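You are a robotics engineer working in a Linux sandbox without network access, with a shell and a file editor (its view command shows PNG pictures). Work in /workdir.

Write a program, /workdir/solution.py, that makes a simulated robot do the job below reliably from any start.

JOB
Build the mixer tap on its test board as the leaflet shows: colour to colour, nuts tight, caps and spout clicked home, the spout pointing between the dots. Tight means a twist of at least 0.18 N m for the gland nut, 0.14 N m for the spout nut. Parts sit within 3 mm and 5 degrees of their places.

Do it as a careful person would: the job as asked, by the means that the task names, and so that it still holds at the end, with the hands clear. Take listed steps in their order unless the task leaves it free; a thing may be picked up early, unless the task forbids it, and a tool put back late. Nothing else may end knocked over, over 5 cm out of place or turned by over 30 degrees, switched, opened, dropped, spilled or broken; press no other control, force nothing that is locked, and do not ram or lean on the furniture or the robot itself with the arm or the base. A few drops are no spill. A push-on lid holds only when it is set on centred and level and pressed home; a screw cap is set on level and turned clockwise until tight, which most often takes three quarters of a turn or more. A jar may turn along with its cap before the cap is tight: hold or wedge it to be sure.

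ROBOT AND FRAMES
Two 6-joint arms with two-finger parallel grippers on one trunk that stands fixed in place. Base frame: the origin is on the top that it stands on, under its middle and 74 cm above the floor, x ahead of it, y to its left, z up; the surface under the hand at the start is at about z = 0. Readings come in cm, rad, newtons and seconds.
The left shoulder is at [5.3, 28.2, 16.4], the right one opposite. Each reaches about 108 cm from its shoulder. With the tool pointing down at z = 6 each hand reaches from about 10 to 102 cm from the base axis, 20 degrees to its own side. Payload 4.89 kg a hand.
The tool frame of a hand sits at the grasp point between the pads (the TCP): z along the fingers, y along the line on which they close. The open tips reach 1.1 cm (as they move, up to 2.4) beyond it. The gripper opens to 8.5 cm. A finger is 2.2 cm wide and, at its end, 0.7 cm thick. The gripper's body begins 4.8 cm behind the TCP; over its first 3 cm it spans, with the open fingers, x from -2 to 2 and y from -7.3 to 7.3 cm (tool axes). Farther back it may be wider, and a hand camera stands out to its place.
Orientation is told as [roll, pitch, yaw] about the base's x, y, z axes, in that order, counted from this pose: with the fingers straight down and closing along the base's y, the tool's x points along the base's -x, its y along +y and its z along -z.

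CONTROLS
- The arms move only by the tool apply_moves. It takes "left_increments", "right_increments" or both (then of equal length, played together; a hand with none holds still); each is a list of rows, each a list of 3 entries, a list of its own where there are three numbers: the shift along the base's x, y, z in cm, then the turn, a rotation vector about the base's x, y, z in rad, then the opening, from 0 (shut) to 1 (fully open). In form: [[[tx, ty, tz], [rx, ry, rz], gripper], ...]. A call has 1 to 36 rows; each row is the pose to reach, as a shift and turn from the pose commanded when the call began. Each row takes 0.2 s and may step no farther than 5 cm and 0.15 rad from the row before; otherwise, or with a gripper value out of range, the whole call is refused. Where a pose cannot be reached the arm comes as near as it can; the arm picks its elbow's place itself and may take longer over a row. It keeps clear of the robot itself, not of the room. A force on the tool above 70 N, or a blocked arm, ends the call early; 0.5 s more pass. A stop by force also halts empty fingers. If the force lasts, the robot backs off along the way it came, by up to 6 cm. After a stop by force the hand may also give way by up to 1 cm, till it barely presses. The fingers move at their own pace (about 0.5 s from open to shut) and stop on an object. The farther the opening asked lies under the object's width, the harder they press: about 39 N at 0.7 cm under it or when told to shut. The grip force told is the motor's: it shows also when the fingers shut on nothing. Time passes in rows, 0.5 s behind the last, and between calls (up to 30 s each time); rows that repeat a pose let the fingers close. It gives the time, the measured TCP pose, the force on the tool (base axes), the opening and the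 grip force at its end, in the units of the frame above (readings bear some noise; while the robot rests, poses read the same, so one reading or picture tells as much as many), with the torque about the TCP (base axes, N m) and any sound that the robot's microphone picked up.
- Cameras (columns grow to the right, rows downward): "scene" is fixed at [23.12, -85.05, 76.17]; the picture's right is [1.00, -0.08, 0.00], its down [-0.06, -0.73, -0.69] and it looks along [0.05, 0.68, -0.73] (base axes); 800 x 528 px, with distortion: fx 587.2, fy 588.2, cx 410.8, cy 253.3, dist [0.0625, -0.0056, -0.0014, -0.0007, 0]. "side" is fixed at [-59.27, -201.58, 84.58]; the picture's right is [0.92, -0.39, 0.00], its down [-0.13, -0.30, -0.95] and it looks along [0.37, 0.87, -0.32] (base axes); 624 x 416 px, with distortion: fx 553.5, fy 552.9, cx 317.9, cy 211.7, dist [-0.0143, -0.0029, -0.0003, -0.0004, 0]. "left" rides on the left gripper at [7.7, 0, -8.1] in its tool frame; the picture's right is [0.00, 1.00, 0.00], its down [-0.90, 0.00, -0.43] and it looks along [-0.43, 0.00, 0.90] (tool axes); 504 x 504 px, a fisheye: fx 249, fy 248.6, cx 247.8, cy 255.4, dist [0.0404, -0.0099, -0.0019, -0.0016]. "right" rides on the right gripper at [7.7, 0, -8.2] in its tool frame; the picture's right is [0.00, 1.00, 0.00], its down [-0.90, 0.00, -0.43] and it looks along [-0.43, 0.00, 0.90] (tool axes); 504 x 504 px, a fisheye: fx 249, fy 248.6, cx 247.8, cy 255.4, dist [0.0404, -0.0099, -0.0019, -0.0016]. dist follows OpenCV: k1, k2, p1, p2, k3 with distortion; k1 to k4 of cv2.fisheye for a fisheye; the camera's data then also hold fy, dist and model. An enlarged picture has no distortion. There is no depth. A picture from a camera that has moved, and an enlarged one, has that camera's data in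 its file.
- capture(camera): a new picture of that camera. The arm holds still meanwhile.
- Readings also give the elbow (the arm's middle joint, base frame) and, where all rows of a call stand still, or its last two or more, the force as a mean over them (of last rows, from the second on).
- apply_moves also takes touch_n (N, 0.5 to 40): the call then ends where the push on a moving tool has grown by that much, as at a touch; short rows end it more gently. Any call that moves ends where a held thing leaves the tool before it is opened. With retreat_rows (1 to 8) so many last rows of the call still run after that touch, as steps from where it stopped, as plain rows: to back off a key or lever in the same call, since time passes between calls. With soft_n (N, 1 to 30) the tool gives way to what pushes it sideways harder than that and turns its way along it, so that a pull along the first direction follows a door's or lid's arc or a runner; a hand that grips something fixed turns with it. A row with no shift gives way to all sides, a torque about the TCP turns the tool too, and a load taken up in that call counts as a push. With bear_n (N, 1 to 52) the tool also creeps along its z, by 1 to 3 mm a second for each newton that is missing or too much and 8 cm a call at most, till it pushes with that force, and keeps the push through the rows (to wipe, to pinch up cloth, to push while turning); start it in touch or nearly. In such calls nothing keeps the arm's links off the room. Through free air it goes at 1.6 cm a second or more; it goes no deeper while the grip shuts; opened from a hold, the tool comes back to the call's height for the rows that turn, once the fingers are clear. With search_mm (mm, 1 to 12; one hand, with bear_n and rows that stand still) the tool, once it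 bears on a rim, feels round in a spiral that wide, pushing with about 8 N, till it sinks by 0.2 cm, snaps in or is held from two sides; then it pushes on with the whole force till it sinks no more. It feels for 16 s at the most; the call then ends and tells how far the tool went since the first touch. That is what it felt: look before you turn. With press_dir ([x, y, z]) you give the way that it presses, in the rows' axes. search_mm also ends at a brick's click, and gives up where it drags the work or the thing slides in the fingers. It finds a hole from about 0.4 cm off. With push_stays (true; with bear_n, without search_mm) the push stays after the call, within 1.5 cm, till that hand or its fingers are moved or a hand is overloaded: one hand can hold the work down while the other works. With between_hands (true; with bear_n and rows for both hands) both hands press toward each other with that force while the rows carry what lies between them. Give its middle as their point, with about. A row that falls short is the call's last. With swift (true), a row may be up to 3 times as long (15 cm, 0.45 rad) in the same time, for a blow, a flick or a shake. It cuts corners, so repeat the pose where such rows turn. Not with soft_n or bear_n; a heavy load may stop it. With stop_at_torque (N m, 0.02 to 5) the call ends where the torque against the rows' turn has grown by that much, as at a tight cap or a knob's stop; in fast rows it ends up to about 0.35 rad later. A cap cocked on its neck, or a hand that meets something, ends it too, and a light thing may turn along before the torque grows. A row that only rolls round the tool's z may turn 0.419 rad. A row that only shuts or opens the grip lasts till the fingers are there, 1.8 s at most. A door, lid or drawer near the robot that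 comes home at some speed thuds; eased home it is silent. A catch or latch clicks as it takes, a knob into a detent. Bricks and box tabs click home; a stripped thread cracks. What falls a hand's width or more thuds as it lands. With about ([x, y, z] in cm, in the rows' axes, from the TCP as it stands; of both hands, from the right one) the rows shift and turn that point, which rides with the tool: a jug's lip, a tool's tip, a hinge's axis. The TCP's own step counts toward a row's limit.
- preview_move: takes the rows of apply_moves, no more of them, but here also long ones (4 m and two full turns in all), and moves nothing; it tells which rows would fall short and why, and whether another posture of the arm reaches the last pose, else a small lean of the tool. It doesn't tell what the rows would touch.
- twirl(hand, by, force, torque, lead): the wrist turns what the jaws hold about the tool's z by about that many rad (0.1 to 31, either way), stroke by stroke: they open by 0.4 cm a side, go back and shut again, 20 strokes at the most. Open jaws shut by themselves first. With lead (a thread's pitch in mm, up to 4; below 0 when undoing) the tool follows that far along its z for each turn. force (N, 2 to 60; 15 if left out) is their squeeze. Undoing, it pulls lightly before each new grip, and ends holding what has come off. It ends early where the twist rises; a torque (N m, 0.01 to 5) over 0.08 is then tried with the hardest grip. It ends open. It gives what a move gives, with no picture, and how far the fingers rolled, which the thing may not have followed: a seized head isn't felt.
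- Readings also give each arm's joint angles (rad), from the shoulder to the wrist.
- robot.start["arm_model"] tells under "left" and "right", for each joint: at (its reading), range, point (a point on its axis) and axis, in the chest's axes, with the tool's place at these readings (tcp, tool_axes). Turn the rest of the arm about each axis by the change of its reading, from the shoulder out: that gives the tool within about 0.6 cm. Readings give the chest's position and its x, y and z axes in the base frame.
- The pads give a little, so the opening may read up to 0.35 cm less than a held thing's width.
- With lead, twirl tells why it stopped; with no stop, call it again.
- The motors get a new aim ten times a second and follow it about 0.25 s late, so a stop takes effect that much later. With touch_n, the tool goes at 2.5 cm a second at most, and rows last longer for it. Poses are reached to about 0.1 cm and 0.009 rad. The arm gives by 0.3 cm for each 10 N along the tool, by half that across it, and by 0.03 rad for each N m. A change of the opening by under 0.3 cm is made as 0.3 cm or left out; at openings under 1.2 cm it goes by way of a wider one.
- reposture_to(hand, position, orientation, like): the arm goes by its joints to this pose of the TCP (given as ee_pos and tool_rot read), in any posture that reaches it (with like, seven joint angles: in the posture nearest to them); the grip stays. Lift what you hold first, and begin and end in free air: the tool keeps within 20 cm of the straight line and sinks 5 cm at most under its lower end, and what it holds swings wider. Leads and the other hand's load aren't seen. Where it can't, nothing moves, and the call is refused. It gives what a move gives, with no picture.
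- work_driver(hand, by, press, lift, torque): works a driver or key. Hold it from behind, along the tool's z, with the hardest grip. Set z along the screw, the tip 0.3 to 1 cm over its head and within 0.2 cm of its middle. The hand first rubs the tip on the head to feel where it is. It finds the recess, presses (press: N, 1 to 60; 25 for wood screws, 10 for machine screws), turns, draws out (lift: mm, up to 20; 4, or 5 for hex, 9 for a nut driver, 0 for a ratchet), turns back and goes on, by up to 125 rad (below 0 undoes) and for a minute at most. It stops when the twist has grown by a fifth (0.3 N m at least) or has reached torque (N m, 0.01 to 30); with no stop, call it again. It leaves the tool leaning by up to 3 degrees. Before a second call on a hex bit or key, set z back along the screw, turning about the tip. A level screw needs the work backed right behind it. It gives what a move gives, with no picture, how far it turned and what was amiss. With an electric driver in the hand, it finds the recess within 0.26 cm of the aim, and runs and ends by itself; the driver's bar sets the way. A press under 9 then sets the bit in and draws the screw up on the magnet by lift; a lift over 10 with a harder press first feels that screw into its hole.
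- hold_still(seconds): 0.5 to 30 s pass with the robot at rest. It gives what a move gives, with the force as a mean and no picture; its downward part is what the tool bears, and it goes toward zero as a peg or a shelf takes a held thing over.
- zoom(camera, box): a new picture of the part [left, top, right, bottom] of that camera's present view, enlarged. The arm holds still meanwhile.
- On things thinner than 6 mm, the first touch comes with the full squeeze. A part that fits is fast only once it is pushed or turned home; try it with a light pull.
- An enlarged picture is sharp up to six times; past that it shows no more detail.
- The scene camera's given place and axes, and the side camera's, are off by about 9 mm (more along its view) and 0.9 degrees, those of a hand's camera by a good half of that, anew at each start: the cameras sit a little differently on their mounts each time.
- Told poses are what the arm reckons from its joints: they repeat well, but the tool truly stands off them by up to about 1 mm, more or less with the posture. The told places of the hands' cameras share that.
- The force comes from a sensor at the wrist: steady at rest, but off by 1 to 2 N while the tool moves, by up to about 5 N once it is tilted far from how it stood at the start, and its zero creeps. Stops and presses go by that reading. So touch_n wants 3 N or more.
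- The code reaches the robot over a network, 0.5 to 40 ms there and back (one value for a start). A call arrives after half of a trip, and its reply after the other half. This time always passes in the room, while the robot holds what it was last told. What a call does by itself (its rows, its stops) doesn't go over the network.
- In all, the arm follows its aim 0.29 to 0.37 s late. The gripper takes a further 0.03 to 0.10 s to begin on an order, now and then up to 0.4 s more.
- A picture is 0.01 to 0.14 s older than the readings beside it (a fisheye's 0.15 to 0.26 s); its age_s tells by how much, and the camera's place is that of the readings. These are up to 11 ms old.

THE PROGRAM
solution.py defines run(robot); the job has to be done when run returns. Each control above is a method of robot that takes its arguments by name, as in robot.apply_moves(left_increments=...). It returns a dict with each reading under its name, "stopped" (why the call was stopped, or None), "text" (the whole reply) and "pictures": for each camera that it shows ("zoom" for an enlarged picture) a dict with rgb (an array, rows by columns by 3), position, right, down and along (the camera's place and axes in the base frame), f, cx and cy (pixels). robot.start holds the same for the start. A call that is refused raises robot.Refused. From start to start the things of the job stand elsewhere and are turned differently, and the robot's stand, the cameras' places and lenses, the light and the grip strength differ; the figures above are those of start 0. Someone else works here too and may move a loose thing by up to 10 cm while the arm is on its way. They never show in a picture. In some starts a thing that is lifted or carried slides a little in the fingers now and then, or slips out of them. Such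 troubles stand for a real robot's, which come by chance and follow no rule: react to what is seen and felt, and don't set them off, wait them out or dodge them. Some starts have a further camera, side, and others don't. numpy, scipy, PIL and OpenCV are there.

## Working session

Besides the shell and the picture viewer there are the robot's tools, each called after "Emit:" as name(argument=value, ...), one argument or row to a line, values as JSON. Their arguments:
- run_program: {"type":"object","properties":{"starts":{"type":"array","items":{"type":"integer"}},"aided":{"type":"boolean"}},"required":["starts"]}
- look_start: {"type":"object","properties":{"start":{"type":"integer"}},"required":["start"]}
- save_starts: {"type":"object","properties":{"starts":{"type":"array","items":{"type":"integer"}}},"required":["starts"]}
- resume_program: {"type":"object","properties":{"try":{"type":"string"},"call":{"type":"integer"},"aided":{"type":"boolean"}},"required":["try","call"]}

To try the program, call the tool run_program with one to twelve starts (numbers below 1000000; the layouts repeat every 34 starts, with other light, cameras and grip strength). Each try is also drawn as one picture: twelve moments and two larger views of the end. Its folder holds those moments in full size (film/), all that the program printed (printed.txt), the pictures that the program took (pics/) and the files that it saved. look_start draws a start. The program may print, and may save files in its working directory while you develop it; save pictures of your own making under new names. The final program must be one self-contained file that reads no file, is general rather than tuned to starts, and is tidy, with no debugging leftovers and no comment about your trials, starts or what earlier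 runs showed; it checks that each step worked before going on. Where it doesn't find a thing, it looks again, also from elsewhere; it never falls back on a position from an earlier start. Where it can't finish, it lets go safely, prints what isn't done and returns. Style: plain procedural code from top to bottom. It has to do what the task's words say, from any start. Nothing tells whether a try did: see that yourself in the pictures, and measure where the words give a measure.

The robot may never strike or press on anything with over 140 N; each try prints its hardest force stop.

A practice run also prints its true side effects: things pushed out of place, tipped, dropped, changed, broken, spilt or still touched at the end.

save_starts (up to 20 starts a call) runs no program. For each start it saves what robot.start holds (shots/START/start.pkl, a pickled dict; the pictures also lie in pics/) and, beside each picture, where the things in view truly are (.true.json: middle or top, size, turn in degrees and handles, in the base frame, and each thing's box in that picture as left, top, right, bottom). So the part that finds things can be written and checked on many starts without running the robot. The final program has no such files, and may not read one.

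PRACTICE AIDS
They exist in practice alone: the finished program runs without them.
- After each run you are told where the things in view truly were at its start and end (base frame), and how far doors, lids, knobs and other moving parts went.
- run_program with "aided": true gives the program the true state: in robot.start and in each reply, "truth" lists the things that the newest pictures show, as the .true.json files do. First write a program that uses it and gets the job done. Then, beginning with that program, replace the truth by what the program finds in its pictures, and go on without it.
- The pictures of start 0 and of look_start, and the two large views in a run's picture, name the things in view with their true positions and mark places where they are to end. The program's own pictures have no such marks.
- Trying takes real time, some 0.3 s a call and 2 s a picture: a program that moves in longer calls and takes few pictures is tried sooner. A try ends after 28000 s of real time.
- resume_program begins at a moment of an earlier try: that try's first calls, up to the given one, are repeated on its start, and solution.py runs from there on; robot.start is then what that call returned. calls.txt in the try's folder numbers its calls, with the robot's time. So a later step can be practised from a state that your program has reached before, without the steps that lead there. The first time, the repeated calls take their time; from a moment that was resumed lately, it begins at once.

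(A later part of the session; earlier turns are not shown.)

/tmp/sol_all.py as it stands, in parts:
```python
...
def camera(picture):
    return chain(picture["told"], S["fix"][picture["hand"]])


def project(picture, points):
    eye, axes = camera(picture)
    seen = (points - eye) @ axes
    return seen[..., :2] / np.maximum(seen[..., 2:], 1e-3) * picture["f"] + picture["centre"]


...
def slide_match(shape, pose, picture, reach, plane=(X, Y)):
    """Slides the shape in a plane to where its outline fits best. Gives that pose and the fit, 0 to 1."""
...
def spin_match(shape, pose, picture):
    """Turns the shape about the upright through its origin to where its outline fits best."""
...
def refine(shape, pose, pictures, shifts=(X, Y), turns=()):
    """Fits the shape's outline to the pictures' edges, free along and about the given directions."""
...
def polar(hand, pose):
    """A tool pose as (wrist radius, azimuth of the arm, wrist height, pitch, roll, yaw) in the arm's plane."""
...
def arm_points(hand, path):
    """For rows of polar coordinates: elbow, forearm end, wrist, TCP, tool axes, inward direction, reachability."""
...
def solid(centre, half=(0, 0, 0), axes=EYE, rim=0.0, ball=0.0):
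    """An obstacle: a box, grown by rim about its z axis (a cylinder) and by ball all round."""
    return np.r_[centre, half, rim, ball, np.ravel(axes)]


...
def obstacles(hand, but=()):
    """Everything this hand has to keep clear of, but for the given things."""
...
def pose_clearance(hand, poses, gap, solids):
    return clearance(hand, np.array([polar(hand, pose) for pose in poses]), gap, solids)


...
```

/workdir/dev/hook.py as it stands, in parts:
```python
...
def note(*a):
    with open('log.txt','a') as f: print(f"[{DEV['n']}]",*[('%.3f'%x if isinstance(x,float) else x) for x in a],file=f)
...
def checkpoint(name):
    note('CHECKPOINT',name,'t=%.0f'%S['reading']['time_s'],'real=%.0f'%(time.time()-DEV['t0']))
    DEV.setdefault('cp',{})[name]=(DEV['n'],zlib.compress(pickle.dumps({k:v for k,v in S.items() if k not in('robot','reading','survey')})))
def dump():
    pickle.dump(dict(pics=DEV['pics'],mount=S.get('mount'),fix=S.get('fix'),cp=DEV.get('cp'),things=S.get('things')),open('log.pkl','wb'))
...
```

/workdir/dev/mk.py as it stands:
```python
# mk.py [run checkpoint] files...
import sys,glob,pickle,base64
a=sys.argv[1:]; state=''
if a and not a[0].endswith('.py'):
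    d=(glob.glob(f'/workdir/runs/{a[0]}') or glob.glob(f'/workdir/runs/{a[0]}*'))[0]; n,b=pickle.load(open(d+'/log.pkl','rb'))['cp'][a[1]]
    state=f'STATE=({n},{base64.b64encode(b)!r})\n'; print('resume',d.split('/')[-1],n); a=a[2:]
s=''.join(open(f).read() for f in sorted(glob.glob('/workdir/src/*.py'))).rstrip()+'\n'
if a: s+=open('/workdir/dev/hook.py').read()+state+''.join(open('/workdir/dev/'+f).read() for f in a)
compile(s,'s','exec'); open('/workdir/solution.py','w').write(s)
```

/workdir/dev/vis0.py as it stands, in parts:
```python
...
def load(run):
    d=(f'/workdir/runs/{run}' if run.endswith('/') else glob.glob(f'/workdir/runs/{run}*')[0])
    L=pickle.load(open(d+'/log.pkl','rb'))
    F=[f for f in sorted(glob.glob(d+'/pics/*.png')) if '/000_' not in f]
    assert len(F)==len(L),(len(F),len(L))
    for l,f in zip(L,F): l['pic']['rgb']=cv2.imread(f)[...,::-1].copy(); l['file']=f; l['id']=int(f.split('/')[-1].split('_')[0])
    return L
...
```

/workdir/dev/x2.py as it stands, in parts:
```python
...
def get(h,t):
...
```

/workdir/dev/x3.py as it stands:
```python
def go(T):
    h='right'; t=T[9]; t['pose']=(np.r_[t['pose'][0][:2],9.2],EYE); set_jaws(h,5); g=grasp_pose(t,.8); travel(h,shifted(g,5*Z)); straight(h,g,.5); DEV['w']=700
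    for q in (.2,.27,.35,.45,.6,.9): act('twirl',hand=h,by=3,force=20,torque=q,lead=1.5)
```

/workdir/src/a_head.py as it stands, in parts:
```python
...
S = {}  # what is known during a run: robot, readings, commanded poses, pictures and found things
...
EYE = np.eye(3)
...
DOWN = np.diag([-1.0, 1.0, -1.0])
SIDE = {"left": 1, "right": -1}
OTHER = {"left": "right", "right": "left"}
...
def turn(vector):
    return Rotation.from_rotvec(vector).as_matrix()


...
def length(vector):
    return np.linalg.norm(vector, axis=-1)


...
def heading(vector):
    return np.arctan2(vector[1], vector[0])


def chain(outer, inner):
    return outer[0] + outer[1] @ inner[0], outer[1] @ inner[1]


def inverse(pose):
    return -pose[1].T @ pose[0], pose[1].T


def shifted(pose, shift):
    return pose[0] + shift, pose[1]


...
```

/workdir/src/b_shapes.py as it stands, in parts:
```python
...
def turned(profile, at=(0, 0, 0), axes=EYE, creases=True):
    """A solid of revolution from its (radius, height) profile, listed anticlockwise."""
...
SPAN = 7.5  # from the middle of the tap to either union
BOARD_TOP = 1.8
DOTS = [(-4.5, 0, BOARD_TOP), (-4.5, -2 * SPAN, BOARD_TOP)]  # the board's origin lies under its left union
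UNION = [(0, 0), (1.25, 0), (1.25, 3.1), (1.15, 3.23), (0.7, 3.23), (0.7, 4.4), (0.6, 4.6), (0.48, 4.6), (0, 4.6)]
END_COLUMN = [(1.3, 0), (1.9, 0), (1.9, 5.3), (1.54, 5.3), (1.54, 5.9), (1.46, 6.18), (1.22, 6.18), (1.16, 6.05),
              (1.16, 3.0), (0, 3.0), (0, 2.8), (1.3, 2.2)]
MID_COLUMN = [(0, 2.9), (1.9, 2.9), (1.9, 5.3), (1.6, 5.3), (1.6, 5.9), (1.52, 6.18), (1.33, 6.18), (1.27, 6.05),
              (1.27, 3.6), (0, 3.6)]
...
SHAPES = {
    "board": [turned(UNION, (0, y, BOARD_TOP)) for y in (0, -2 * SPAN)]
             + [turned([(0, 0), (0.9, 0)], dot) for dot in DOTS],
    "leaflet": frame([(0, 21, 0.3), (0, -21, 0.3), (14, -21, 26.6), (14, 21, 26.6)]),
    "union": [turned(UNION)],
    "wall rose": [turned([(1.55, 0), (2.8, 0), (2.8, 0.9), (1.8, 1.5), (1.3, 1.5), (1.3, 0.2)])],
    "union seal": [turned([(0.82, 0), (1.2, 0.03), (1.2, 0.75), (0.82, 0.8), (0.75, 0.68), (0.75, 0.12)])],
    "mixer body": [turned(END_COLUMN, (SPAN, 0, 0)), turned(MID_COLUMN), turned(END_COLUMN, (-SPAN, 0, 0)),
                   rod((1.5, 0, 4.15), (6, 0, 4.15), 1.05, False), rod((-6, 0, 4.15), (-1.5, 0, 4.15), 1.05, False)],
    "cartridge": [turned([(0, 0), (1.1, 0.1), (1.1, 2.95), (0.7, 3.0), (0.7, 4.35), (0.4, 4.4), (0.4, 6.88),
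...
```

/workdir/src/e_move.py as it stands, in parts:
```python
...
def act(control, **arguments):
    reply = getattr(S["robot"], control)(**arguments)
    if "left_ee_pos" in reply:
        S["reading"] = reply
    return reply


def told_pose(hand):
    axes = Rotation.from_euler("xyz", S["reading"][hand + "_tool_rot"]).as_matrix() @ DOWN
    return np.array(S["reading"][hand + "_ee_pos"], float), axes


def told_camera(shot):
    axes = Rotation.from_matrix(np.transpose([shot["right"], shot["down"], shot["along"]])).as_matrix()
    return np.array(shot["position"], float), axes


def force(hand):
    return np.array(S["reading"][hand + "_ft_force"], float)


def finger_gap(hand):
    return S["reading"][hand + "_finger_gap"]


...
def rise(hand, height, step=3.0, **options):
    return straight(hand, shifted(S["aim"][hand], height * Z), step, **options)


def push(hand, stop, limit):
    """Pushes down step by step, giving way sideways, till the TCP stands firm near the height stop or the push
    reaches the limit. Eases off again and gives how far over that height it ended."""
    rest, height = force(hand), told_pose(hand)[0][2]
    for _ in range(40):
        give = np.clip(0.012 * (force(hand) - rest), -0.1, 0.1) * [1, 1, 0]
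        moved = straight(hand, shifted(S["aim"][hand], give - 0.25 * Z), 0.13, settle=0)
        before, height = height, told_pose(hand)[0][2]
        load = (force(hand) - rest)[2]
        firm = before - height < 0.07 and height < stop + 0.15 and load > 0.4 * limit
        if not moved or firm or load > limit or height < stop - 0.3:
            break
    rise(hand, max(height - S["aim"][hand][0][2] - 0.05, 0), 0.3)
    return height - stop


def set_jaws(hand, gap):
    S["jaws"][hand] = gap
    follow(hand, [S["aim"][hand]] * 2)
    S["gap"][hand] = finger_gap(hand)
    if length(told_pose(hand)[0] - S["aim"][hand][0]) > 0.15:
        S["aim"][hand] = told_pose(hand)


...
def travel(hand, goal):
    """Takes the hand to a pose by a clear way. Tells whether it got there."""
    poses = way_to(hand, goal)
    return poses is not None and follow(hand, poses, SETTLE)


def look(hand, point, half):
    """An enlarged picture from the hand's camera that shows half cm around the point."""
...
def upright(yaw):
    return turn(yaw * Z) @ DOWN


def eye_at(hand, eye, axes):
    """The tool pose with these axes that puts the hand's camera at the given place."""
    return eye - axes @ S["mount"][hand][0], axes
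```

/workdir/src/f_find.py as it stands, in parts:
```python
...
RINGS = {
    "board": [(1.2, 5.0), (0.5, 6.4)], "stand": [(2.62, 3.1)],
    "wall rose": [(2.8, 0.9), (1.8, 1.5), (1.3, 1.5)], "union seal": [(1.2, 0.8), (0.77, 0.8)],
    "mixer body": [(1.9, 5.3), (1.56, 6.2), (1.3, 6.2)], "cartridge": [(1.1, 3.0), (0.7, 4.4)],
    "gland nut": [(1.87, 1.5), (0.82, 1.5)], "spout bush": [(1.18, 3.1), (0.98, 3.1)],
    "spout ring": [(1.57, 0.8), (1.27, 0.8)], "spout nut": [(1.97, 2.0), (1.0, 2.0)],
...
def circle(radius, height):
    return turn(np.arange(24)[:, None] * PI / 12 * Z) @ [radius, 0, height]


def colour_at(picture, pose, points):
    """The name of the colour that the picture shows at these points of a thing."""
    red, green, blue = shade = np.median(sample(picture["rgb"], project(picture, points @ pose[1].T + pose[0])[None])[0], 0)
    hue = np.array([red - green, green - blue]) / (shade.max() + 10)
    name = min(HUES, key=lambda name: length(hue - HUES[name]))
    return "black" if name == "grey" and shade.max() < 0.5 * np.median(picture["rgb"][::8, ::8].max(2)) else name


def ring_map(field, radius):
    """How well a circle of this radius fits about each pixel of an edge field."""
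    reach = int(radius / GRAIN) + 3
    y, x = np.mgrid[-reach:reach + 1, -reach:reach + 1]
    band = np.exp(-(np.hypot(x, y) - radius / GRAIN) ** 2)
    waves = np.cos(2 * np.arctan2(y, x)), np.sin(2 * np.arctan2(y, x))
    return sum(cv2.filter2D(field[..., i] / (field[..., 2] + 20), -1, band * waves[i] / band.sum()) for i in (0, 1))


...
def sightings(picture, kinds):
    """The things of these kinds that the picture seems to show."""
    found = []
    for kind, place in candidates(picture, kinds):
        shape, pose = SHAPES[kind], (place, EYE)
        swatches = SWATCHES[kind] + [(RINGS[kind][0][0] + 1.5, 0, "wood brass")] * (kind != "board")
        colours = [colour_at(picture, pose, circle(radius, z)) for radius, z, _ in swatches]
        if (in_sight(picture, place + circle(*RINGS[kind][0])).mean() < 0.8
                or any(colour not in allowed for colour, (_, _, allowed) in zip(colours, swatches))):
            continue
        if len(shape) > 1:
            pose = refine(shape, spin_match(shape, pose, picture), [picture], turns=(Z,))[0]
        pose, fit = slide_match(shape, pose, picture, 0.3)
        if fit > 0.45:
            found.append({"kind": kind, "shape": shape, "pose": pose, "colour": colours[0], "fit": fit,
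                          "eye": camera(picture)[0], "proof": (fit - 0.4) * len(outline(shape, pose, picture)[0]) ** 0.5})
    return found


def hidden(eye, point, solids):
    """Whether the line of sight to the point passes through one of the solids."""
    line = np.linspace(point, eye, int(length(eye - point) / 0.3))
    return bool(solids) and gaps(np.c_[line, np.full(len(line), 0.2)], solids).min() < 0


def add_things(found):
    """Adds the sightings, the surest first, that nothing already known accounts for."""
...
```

```bash
cd /workdir && python - <<'E'
p='src/f_find.py'; s=open(p).read()
s=s.replace('''def ring_map(''','''def band_votes(picture, pose):
    """Above zero where the mixer body shows its blue band along its x axis and its red one against it."""
    votes = 0
    for end in (1, -1):
        for point in circle(1.9, 2.57):
            if (pose[1] @ point * [1, 1, 0]) @ (camera(picture)[0] - pose[0] - end * SPAN * pose[1][:, 0]) > 1.9 ** 2:
                votes += end * {"blue": 1, "red": -1}.get(colour_at(picture, pose, [point + end * SPAN * X]), 0)
    return votes


def ring_map(''')
s=s.replace('''        if fit > 0.45:
''','''        if kind == "mixer body" and band_votes(picture, pose) < 0:
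            pose = chain(pose, HALF_TURN)
        if fit > 0.55:
''').replace("np.full(len(line), 0.2)","np.full(len(line), 0.5)")
open(p,'w').write(s)
p='src/a_head.py'; s=open(p).read()
s=s.replace('SIDE = {','HALF_TURN = np.zeros(3), np.diag([-1.0, -1.0, 1.0])\nSIDE = {')
open(p,'w').write(s)
p='src/b_shapes.py'; s=open(p).read()
s=s.replace('''    "union": [turned(UNION)],
''','''    "union": [turned(UNION)],
    "end column": [turned(END_COLUMN)],
    "middle column": [turned(MID_COLUMN)],
    "stem": [turned([(0, 6.3), (0.4, 6.3), (0.4, 6.88), (0.32, 7.0), (0, 7.0)])],
''')
open(p,'w').write(s)
p='src/e_move.py'; s=open(p).read()
s=s.replace('''        S["reading"] = reply
''','''        S["reading"] = reply
    S["heard"] += reply.get("heard") or ""
''')
s=s.replace('''def push(hand, stop, limit):
    """Pushes down step by step, giving way sideways, till the TCP stands firm near the height stop or the push
    reaches the limit. Eases off again and gives how far over that height it ended."""
    rest, height = force(hand), told_pose(hand)[0][2]
''','''def push(hand, stop, limit):
    """Pushes down step by step, giving way sideways, till something snaps, the TCP stands firm near the height stop
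    or the push reaches the limit. Eases off again and gives how far over that height it ended."""
    rest, height, snaps = force(hand), told_pose(hand)[0][2], S["heard"].count("snap")
''').replace("or height < stop - 0.3:",'or height < stop - 0.3 or S["heard"].count("snap") > snaps:')
s+='''def swung_to(hand, radius, azimuth):
    """The pose high over the table with the arm swung outward by this angle."""
    tcp, axes = arm_points(hand, np.array([[radius, azimuth * SIDE[hand], 45.8, 0, 0, 0]]))[3:5]
    return tcp[0], axes[0]


def park(hand):
    """Swings the arm as far out of the way as there is room."""
    for azimuth in (2.4, 2.0, 1.6, 1.2, 0.9, 0.7, 0.5, 0.3):
        pose = swung_to(hand, 40, azimuth)
        if length(pose[0] - S["aim"][hand][0]) < 1 or travel(hand, pose):
            return


def look_down_on(hand, point, axes, half):
    """A picture from straight over the point, or from as near that as the hand can go. None if it can't."""
    for aside in ((0, 0), (3, 0), (2, 5), (2, -5), (8, 6), (8, -6), (14, 0)):
        for height in (12, 15, 19, 25):
            eye = point + max(height, 2 * half) * Z + upright(heading(-axes[:, 0])) @ np.r_[aside, 0]
            pose = eye_at(hand, eye, axes)
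            if pose_clearance(hand, [pose], S["gap"][hand], obstacles(hand))[0] > 0.5 and travel(hand, pose):
                return look(hand, point, half)
    return None


'''
open(p,'w').write(s)
E
cat > src/f_survey.py <<'E'
# ---------------------------------------------------------------- surveying the table

STANDPOINTS = [(34, 1.27), (44, 0.17), (55, -0.51), (62, -1.09)]  # radius and azimuth of the arm
MORE_STANDPOINTS = [(28, 2.3), (50, 1.0), (58, 0.4), (28, 0.5), (60, -0.1), (32, -0.6), (74, -0.8), (48, -1.2)]


def begin(robot):
    S.update(robot=robot, reading=robot.start, heard="", things=[], fixtures=[], board=None, leaflet=None)
    S.update({key: {} for key in ("aim", "mount", "fix", "lens", "gap", "jaws", "load", "held")})
    for hand in SIDE:
        shot = robot.start["pictures"][hand]
        S["aim"][hand] = told_pose(hand)
        S["mount"][hand] = chain(inverse(told_pose(hand)), told_camera(shot))
        S["fix"][hand] = np.zeros(3), EYE
        S["lens"][hand] = {key: shot[key] for key in ("f", "cx", "cy", "dist")}
        S["gap"][hand] = S["jaws"][hand] = finger_gap(hand)
        S["load"][hand], S["held"][hand] = np.zeros((0, 4)), None


def known(kind):
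    return [thing for thing in S["things"] if thing["kind"] == kind]


def forget(thing):
    S["things"] = [other for other in S["things"] if other is not thing]


def find_spout(hand, stands):
    """Looks for the spout on each of the things that seem to be its stand."""
    for stand in stands:
        picture = look(hand, stand["pose"][0] + 12 * Z, 15)
        pose = spin_match(SHAPES["spout"], shifted(stand["pose"], 0.35 * Z), picture)
        pose, fit = slide_match(SHAPES["spout"], refine(SHAPES["spout"], pose, [picture], turns=(Z,))[0], picture, 0.6)
        if fit > 0.33:
            S["things"] += [stand, {**stand, "kind": "spout", "shape": SHAPES["spout"], "pose": pose, "fit": fit}]
            return


def scan(hand):
    """Four pictures of the table round the point under the hand's camera."""
    eye = chain(S["aim"][hand], S["mount"][hand])[0]
    pictures = [look(hand, np.r_[eye[:2], 1] + S["aim"][hand][1] @ [x, y, 0], 14) for x in (-11, 11) for y in (-12, 12)]
    if not known("spout"):
        find_spout(hand, [stand for picture in pictures for stand in sightings(picture, ["stand"])])
    return pictures


def note_parts(pictures):
    add_things([thing for picture in pictures for thing in sightings(picture, list(RINGS)[2:])])


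def calibrate(hand, union):
    """Finds how the hand's camera sits on its mount, from views of a union on all sides. Tells whether it did."""
    azimuth = polar(hand, (union[0], DOWN))[1]
    mark, pictures = union[0] + 3.9 * Z, []
    for yaw, offset in [(-2.2, (0, 0, -15)), (-2.2, (7.8, 0, -14)), (-0.75, (4, 5, -15)), (-0.75, (0, 0, -27)),
                        (0.75, (7.8, 0, -23)), (0.75, (4, -5, -15)), (2.2, (0, 0, -15)), (2.2, (7.8, 0, -14))]:
        axes = upright(azimuth + yaw)
        if travel(hand, eye_at(hand, mark + axes @ offset, axes)):
            pictures.append(look(hand, mark, 3.8))

    def misses(guess, views):
        S["fix"][hand] = guess[:3], turn(guess[3:6])
        return np.r_[np.ravel([project(picture, np.r_[guess[6:], mark[2]]) - pixel for picture, pixel in views]),
                     guess[:3] / 2, guess[3:6] * 10]

    guess = np.r_[np.zeros(6), mark[:2]]
    for reach in (2.2, 0.3):
        views = []
        for picture in pictures:
            pose, fit = slide_match(SHAPES["union"], (np.r_[guess[6:], BOARD_TOP], EYE), picture, reach)
            if fit > 0.35:
                views.append((picture, project(picture, refine(SHAPES["union"], pose, [picture])[0][0] + 3.9 * Z)))
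        if len(views) < 5:
            return False
        guess = least_squares(misses, guess, loss="soft_l1", args=(views,)).x
        spread = misses(guess, views).std()
    mounts = [chain(inverse(picture["tool"]), camera(picture)) for picture in pictures]
    S["mount"][hand] = np.mean([mount[0] for mount in mounts], 0), mounts[0][1]
    return spread < 3


def find_board(hand, rough):
    """Measures the board from above. Its frame has the middle of the tap as origin and the dots toward -x."""
    middle = chain(rough, (-SPAN * Y, EYE))[0]
    picture = look_down_on(hand, middle + 3 * Z, upright(polar(hand, (middle, DOWN))[1]), 12)
    if picture is None:
        return
    pose = refine(SHAPES["board"], slide_match(SHAPES["board"], rough, picture, 2.0)[0], [picture], turns=(Z,))[0]
    dots = [colour_at(picture, pose, circle(0.5, 0) + dot) for dot in DOTS]
    red = (dots[0] == "red") + (dots[1] == "blue") - (dots[0] == "blue") - (dots[1] == "red")
    if red and slide_match(SHAPES["board"], pose, picture, 0.1)[1] > 0.45:
        S["board"], S["red side"] = chain(pose, (-SPAN * Y, EYE)), np.sign(red)
        S["fixtures"] += [solid(on_board(-0.5, 0, half[2])[0], half, pose[1])
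                          for half in ((5.5, 12.5, BOARD_TOP / 2), (1.2, 14.8, 0.3))]


def on_board(x, y, z, yaw=0.0):
    return chain(S["board"], (np.array([x, y, z]), turn(yaw * Z)))


def find_leaflet(hand):
    """Measures the leaflet that stands behind the board. It and all the room behind it are kept clear of."""
    for x, y, z in ((20, 0, 54), (14, 10 * SIDE[hand], 50), (10, 18 * SIDE[hand], 46)):
        eye = on_board(x, y, z)[0]
        if not travel(hand, eye_at(hand, eye, upright(-SIDE[hand] * 0.3))):
            continue
        picture = look(hand, on_board(30, 0, 14)[0], 36)
        trials = [slide_match(SHAPES["leaflet"], on_board(24, side, 0, yaw), picture, 6)
                  for side in (-6, 6) for yaw in np.arange(-0.21, 0.22, 0.03)]
        pose = refine(SHAPES["leaflet"], max(trials, key=lambda trial: trial[1])[0], [picture], turns=(Z,))[0]
        if slide_match(SHAPES["leaflet"], pose, picture, 0.2)[1] > 0.4:
            S["leaflet"] = pose
            S["fixtures"] += [solid(pose[0] + pose[1] @ [7.4, 0, 13.3], (0.7, 21.5, 15.5), pose[1] @ turn(0.49 * Y)),
                              solid(pose[0] + 70 * X, (50, 200, 200))]
            return


def survey():
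    """Finds the board, the leaflet and the parts, and calibrates both hands' cameras. Tells whether that worked."""
    for hand in SIDE:
        rise(hand, 38 - S["aim"][hand][0][2])
        set_jaws(hand, 4)
    for hand in SIDE:
        travel(hand, swung_to(hand, 38, polar(hand, S["aim"][hand])[1] * SIDE[hand]))
        if not known("spout"):
            scan(hand)
    for hand in SIDE:
        park(OTHER[hand])
        pictures = []
        for standpoints in (STANDPOINTS, MORE_STANDPOINTS):
            for standpoint in standpoints:
                pictures += scan(hand) if travel(hand, swung_to(hand, *standpoint)) else []
            boards = [board for picture in pictures for board in sightings(picture, ["board"])]
            rough = max(boards, key=lambda board: board["proof"])["pose"] if boards else None
            if rough and calibrate(hand, shifted(rough, BOARD_TOP * Z)):
                if not S["board"]:
                    find_board(hand, rough)
                if S["board"]:
                    break
        else:
            return False
        if not S["leaflet"]:
            find_leaflet(hand)
        note_parts(pictures)
    return True


E
cat > dev/y1.py <<'E'
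def brief(t): return '%s%s(%.1f,%.1f%s %.2f)'%(t['colour'][0]+'.' if t.get('colour') in('red','blue') else '',t['kind'].split()[-1][:4],*t['pose'][0][:2],' y%.0f'%np.degrees(heading(t['pose'][1][:,0])) if len(t['shape'])>1 else '',t['fit'])
def run(robot):
    try:
        begin(robot); ok=survey(); note('survey',ok,S['board'] and (S['board'][0],heading(S['board'][1][:,0]),S['red side']),S['leaflet'] and (S['leaflet'][0],heading(S['leaflet'][1][:,0])))
        note(len(S['things']),*map(brief,sorted(S['things'],key=lambda t:t['kind']))); checkpoint('survey')
    except Exception: import traceback; note(traceback.format_exc()[-700:])
    finally: dump()
E
python dev/mk.py y1.py; cd dev; python - <<'E'
import pickle
for s in (0,34,1,35,26):
    d=pickle.load(open(f'/workdir/shots/{s}/start.pkl','rb')); print(s,d['left_ee_pos'],d['right_ee_pos'])
E
```

```text
0 [58.84, 26.0, 27.45] [60.25, -26.34, 35.97]
34 [53.21, 17.75, 28.65] [58.18, -23.55, 30.68]
1 [35.03, 89.6, 29.5] [38.42, 5.57, 29.04]
35 [34.93, 89.9, 27.53] [38.42, 5.51, 35.8]
26 [38.29, 6.58, 29.53] [51.31, -28.21, 27.18]
```

Emit:
run_program(
  starts=[26,3],
)

```text
start 26: the program ran to its end; ended at 166 s after 113 calls; force stops 0; side effects: none; picture: runs/033_start26/film.png
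truly, at the start (base frame, cm): mixer body middle [38.2, 6.5, 3.1], turned -95.0 degrees; wall rose middle [6.6, -13.9, 0.8], turned 171.0 degrees; union seal middle [30.0, -41.6, 0.4], turned -112.0 degrees; red cartridge middle [11.3, -24.4, 3.5], turned -55.0 degrees; valve cover middle [29.7, 0.8, 1.0], turned 31.0 degrees; cross lever middle [21.8, -57.8, 0.9], turned 18.0 degrees; wall rose middle [22.0, -46.9, 0.8], turned -83.0 degrees; union seal middle [35.9, -36.1, 0.4], turned -21.0 degrees; blue cartridge middle [36.9, -46.9, 3.5], turned -165.0 degrees; valve cover middle [37.2, -14.3, 1.0], turned 22.0 degrees; cross lever middle [10.6, -30.9, 0.9], turned -2.0 degrees; spout bush middle [22.0, -32.2, 1.6], turned -22.0 degrees; spout ring middle [40.0, -24.3, 0.4], turned 84.0 degrees; gland nut middle [12.3, 12.9, 0.7], turned -109.0 degrees; red index cap middle [31.3, 16.1, 0.6], turned -93.0 degrees; gland nut middle [26.3, 14.4, 0.7], turned -82.0 degrees
truly, at the end (base frame, cm): mixer body middle [38.2, 6.5, 3.1], turned -95.0 degrees; wall rose middle [6.6, -13.9, 0.8], turned 171.0 degrees; union seal middle [30.0, -41.6, 0.4], turned -112.0 degrees; red cartridge middle [11.3, -24.4, 3.5], turned -55.0 degrees; valve cover middle [29.7, 0.8, 1.0], turned 31.0 degrees; cross lever middle [21.8, -57.8, 0.9], turned 18.0 degrees; wall rose middle [22.0, -46.9, 0.8], turned -83.0 degrees; union seal middle [35.9, -36.1, 0.4], turned -21.0 degrees; blue cartridge middle [36.9, -46.9, 3.5], turned -165.0 degrees; valve cover middle [37.2, -14.3, 1.0], turned 22.0 degrees; cross lever middle [10.6, -30.9, 0.9], turned -2.0 degrees; spout bush middle [22.0, -32.2, 1.6], turned -22.0 degrees; spout ring middle [40.0, -24.3, 0.4], turned 84.0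 degrees; gland nut middle [12.3, 12.9, 0.7], turned -109.0 degrees; red index cap middle [31.3, 16.1, 0.6], turned -93.0 degrees; gland nut middle [26.3, 14.4, 0.7], turned -82.0 degrees

start 3: the program ran to its end; ended at 183 s after 125 calls; force stops 0; side effects: none; picture: runs/033_start3/film.png
truly, at the start (base frame, cm): mixer body middle [21.1, 44.2, 3.1], turned 139.0 degrees; wall rose middle [27.1, -19.2, 0.8], turned 116.0 degrees; union seal middle [22.1, 0.1, 0.4], turned 141.0 degrees; red cartridge middle [39.4, -9.0, 3.5], turned -36.0 degrees; valve cover middle [48.6, 52.8, 1.0], turned -7.0 degrees; cross lever middle [47.5, 2.5, 0.9], turned -67.0 degrees; wall rose middle [14.2, 3.5, 0.8], turned -86.0 degrees; union seal middle [45.7, -17.6, 0.4], turned 118.0 degrees; blue cartridge middle [13.0, -13.7, 3.5], turned -30.0 degrees; valve cover middle [22.7, 27.4, 1.0], turned -47.0 degrees; cross lever middle [10.4, -26.4, 0.9], turned -115.0 degrees; spout bush middle [38.0, -24.1, 1.6], turned 72.0 degrees; spout ring middle [47.5, -29.1, 0.4], turned 42.0 degrees; gland nut middle [42.0, 24.2, 0.7], turned -72.0 degrees; red index cap middle [30.6, 34.1, 0.6], turned 2.0 degrees; gland nut middle [35.5, 40.6, 0.7], turned -91.0 degrees
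truly, at the end (base frame, cm): mixer body middle [21.1, 44.2, 3.1], turned 139.0 degrees; wall rose middle [27.1, -19.2, 0.8], turned 116.0 degrees; union seal middle [22.1, 0.1, 0.4], turned 141.0 degrees; red cartridge middle [39.4, -9.0, 3.5], turned -36.0 degrees; valve cover middle [48.6, 52.8, 1.0], turned -7.0 degrees; cross lever middle [47.5, 2.5, 0.9], turned -67.0 degrees; wall rose middle [14.2, 3.5, 0.8], turned -86.0 degrees; union seal middle [45.7, -17.6, 0.4], turned 118.0 degrees; blue cartridge middle [13.0, -13.7, 3.5], turned -30.0 degrees; valve cover middle [22.7, 27.4, 1.0], turned -47.0 degrees; cross lever middle [10.4, -26.4, 0.9], turned -115.0 degrees; spout bush middle [38.0, -24.1, 1.6], turned 72.0 degrees; spout ring middle [47.5, -29.1, 0.4], turned 42.0 degrees; gland nut middle [42.0, 24.2, 0.7], turned -72.0 degrees; red index cap middle [30.6, 34.1, 0.6], turned 2.0 degrees; gland nut middle [35.5, 40.6, 0.7], turned -91.0 degrees
```

```bash
cd /workdir && for d in $(ls -d runs/* | tail -2); do echo $d; cat $d/log.txt | cut -c1-700; done
```

```text
runs/033_start26
[88]   preview 15 row 14: the arm would meet the other arm; short by 0.9 cm and 0.017 rad; no clear posture 
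[113] survey True (array([21.47, -9.97,  0.  ]), np.float64(0.0007739686152749901), np.int64(1)) (array([ 47.29, -17.03,   0.  ]), np.float64(0.038323235282914744))
[113] 22 r.cart(11.3,-24.4 0.66) b.cart(36.8,-47.0 0.78) leve(10.7,-31.0 y2 0.57) leve(21.7,-57.7 y-163 0.80) nut(12.3,13.0 0.94) nut(26.3,14.4 0.91) b.cap(20.3,10.7 0.90) r.cap(31.2,16.1 0.84) body(38.2,6.5 y85 0.79) spou(25.6,34.9 y3 0.58) bush(22.1,-32.1 0.78) bush(38.9,-23.5 0.61) bush(23.3,-30.5 0.56) nut(29.4,-25.9 0.84) ring(40.1,-24.2 0.91) stan(25.4,34.9 0.84) seal(35.9,-36.1 0.82) seal(30.0,-41.5 0.80) cove(37.3,-14.2 0.82) cove(29.7,0.8 0.72) rose(6.7,-13.9 0.78) rose(21.9,-46.8 0.87)
[113] CHECKPOINT survey t=166 real=152
runs/033_start3
[125] survey True (array([31.47, 15.  ,  0.  ]), np.float64(-0.0009432822891702334), np.int64(1)) (array([55.76, 12.72,  0.  ]), np.float64(-0.01820828568393024))
[125] 22 b.cart(13.0,-13.8 0.82) r.cart(39.3,-9.0 0.69) leve(47.5,2.5 y112 0.77) leve(10.4,-26.4 y-115 0.72) nut(35.4,40.6 0.96) nut(41.9,24.2 0.89) b.cap(46.4,29.6 0.88) r.cap(30.6,34.1 0.88) body(21.1,44.2 y139 0.81) spou(35.9,59.5 y-3 0.46) bush(37.9,-24.1 0.80) bush(47.3,-29.4 0.81) nut(38.5,8.1 0.82) nut(27.3,-19.1 0.55) ring(47.5,-29.1 0.94) stan(35.5,59.5 0.84) seal(22.1,0.1 0.82) seal(45.7,-17.6 0.79) cove(22.7,27.4 0.80) cove(48.5,52.8 0.76) rose(27.1,-19.2 0.86) rose(14.1,3.5 0.85)
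[125] CHECKPOINT survey t=183 real=167
```

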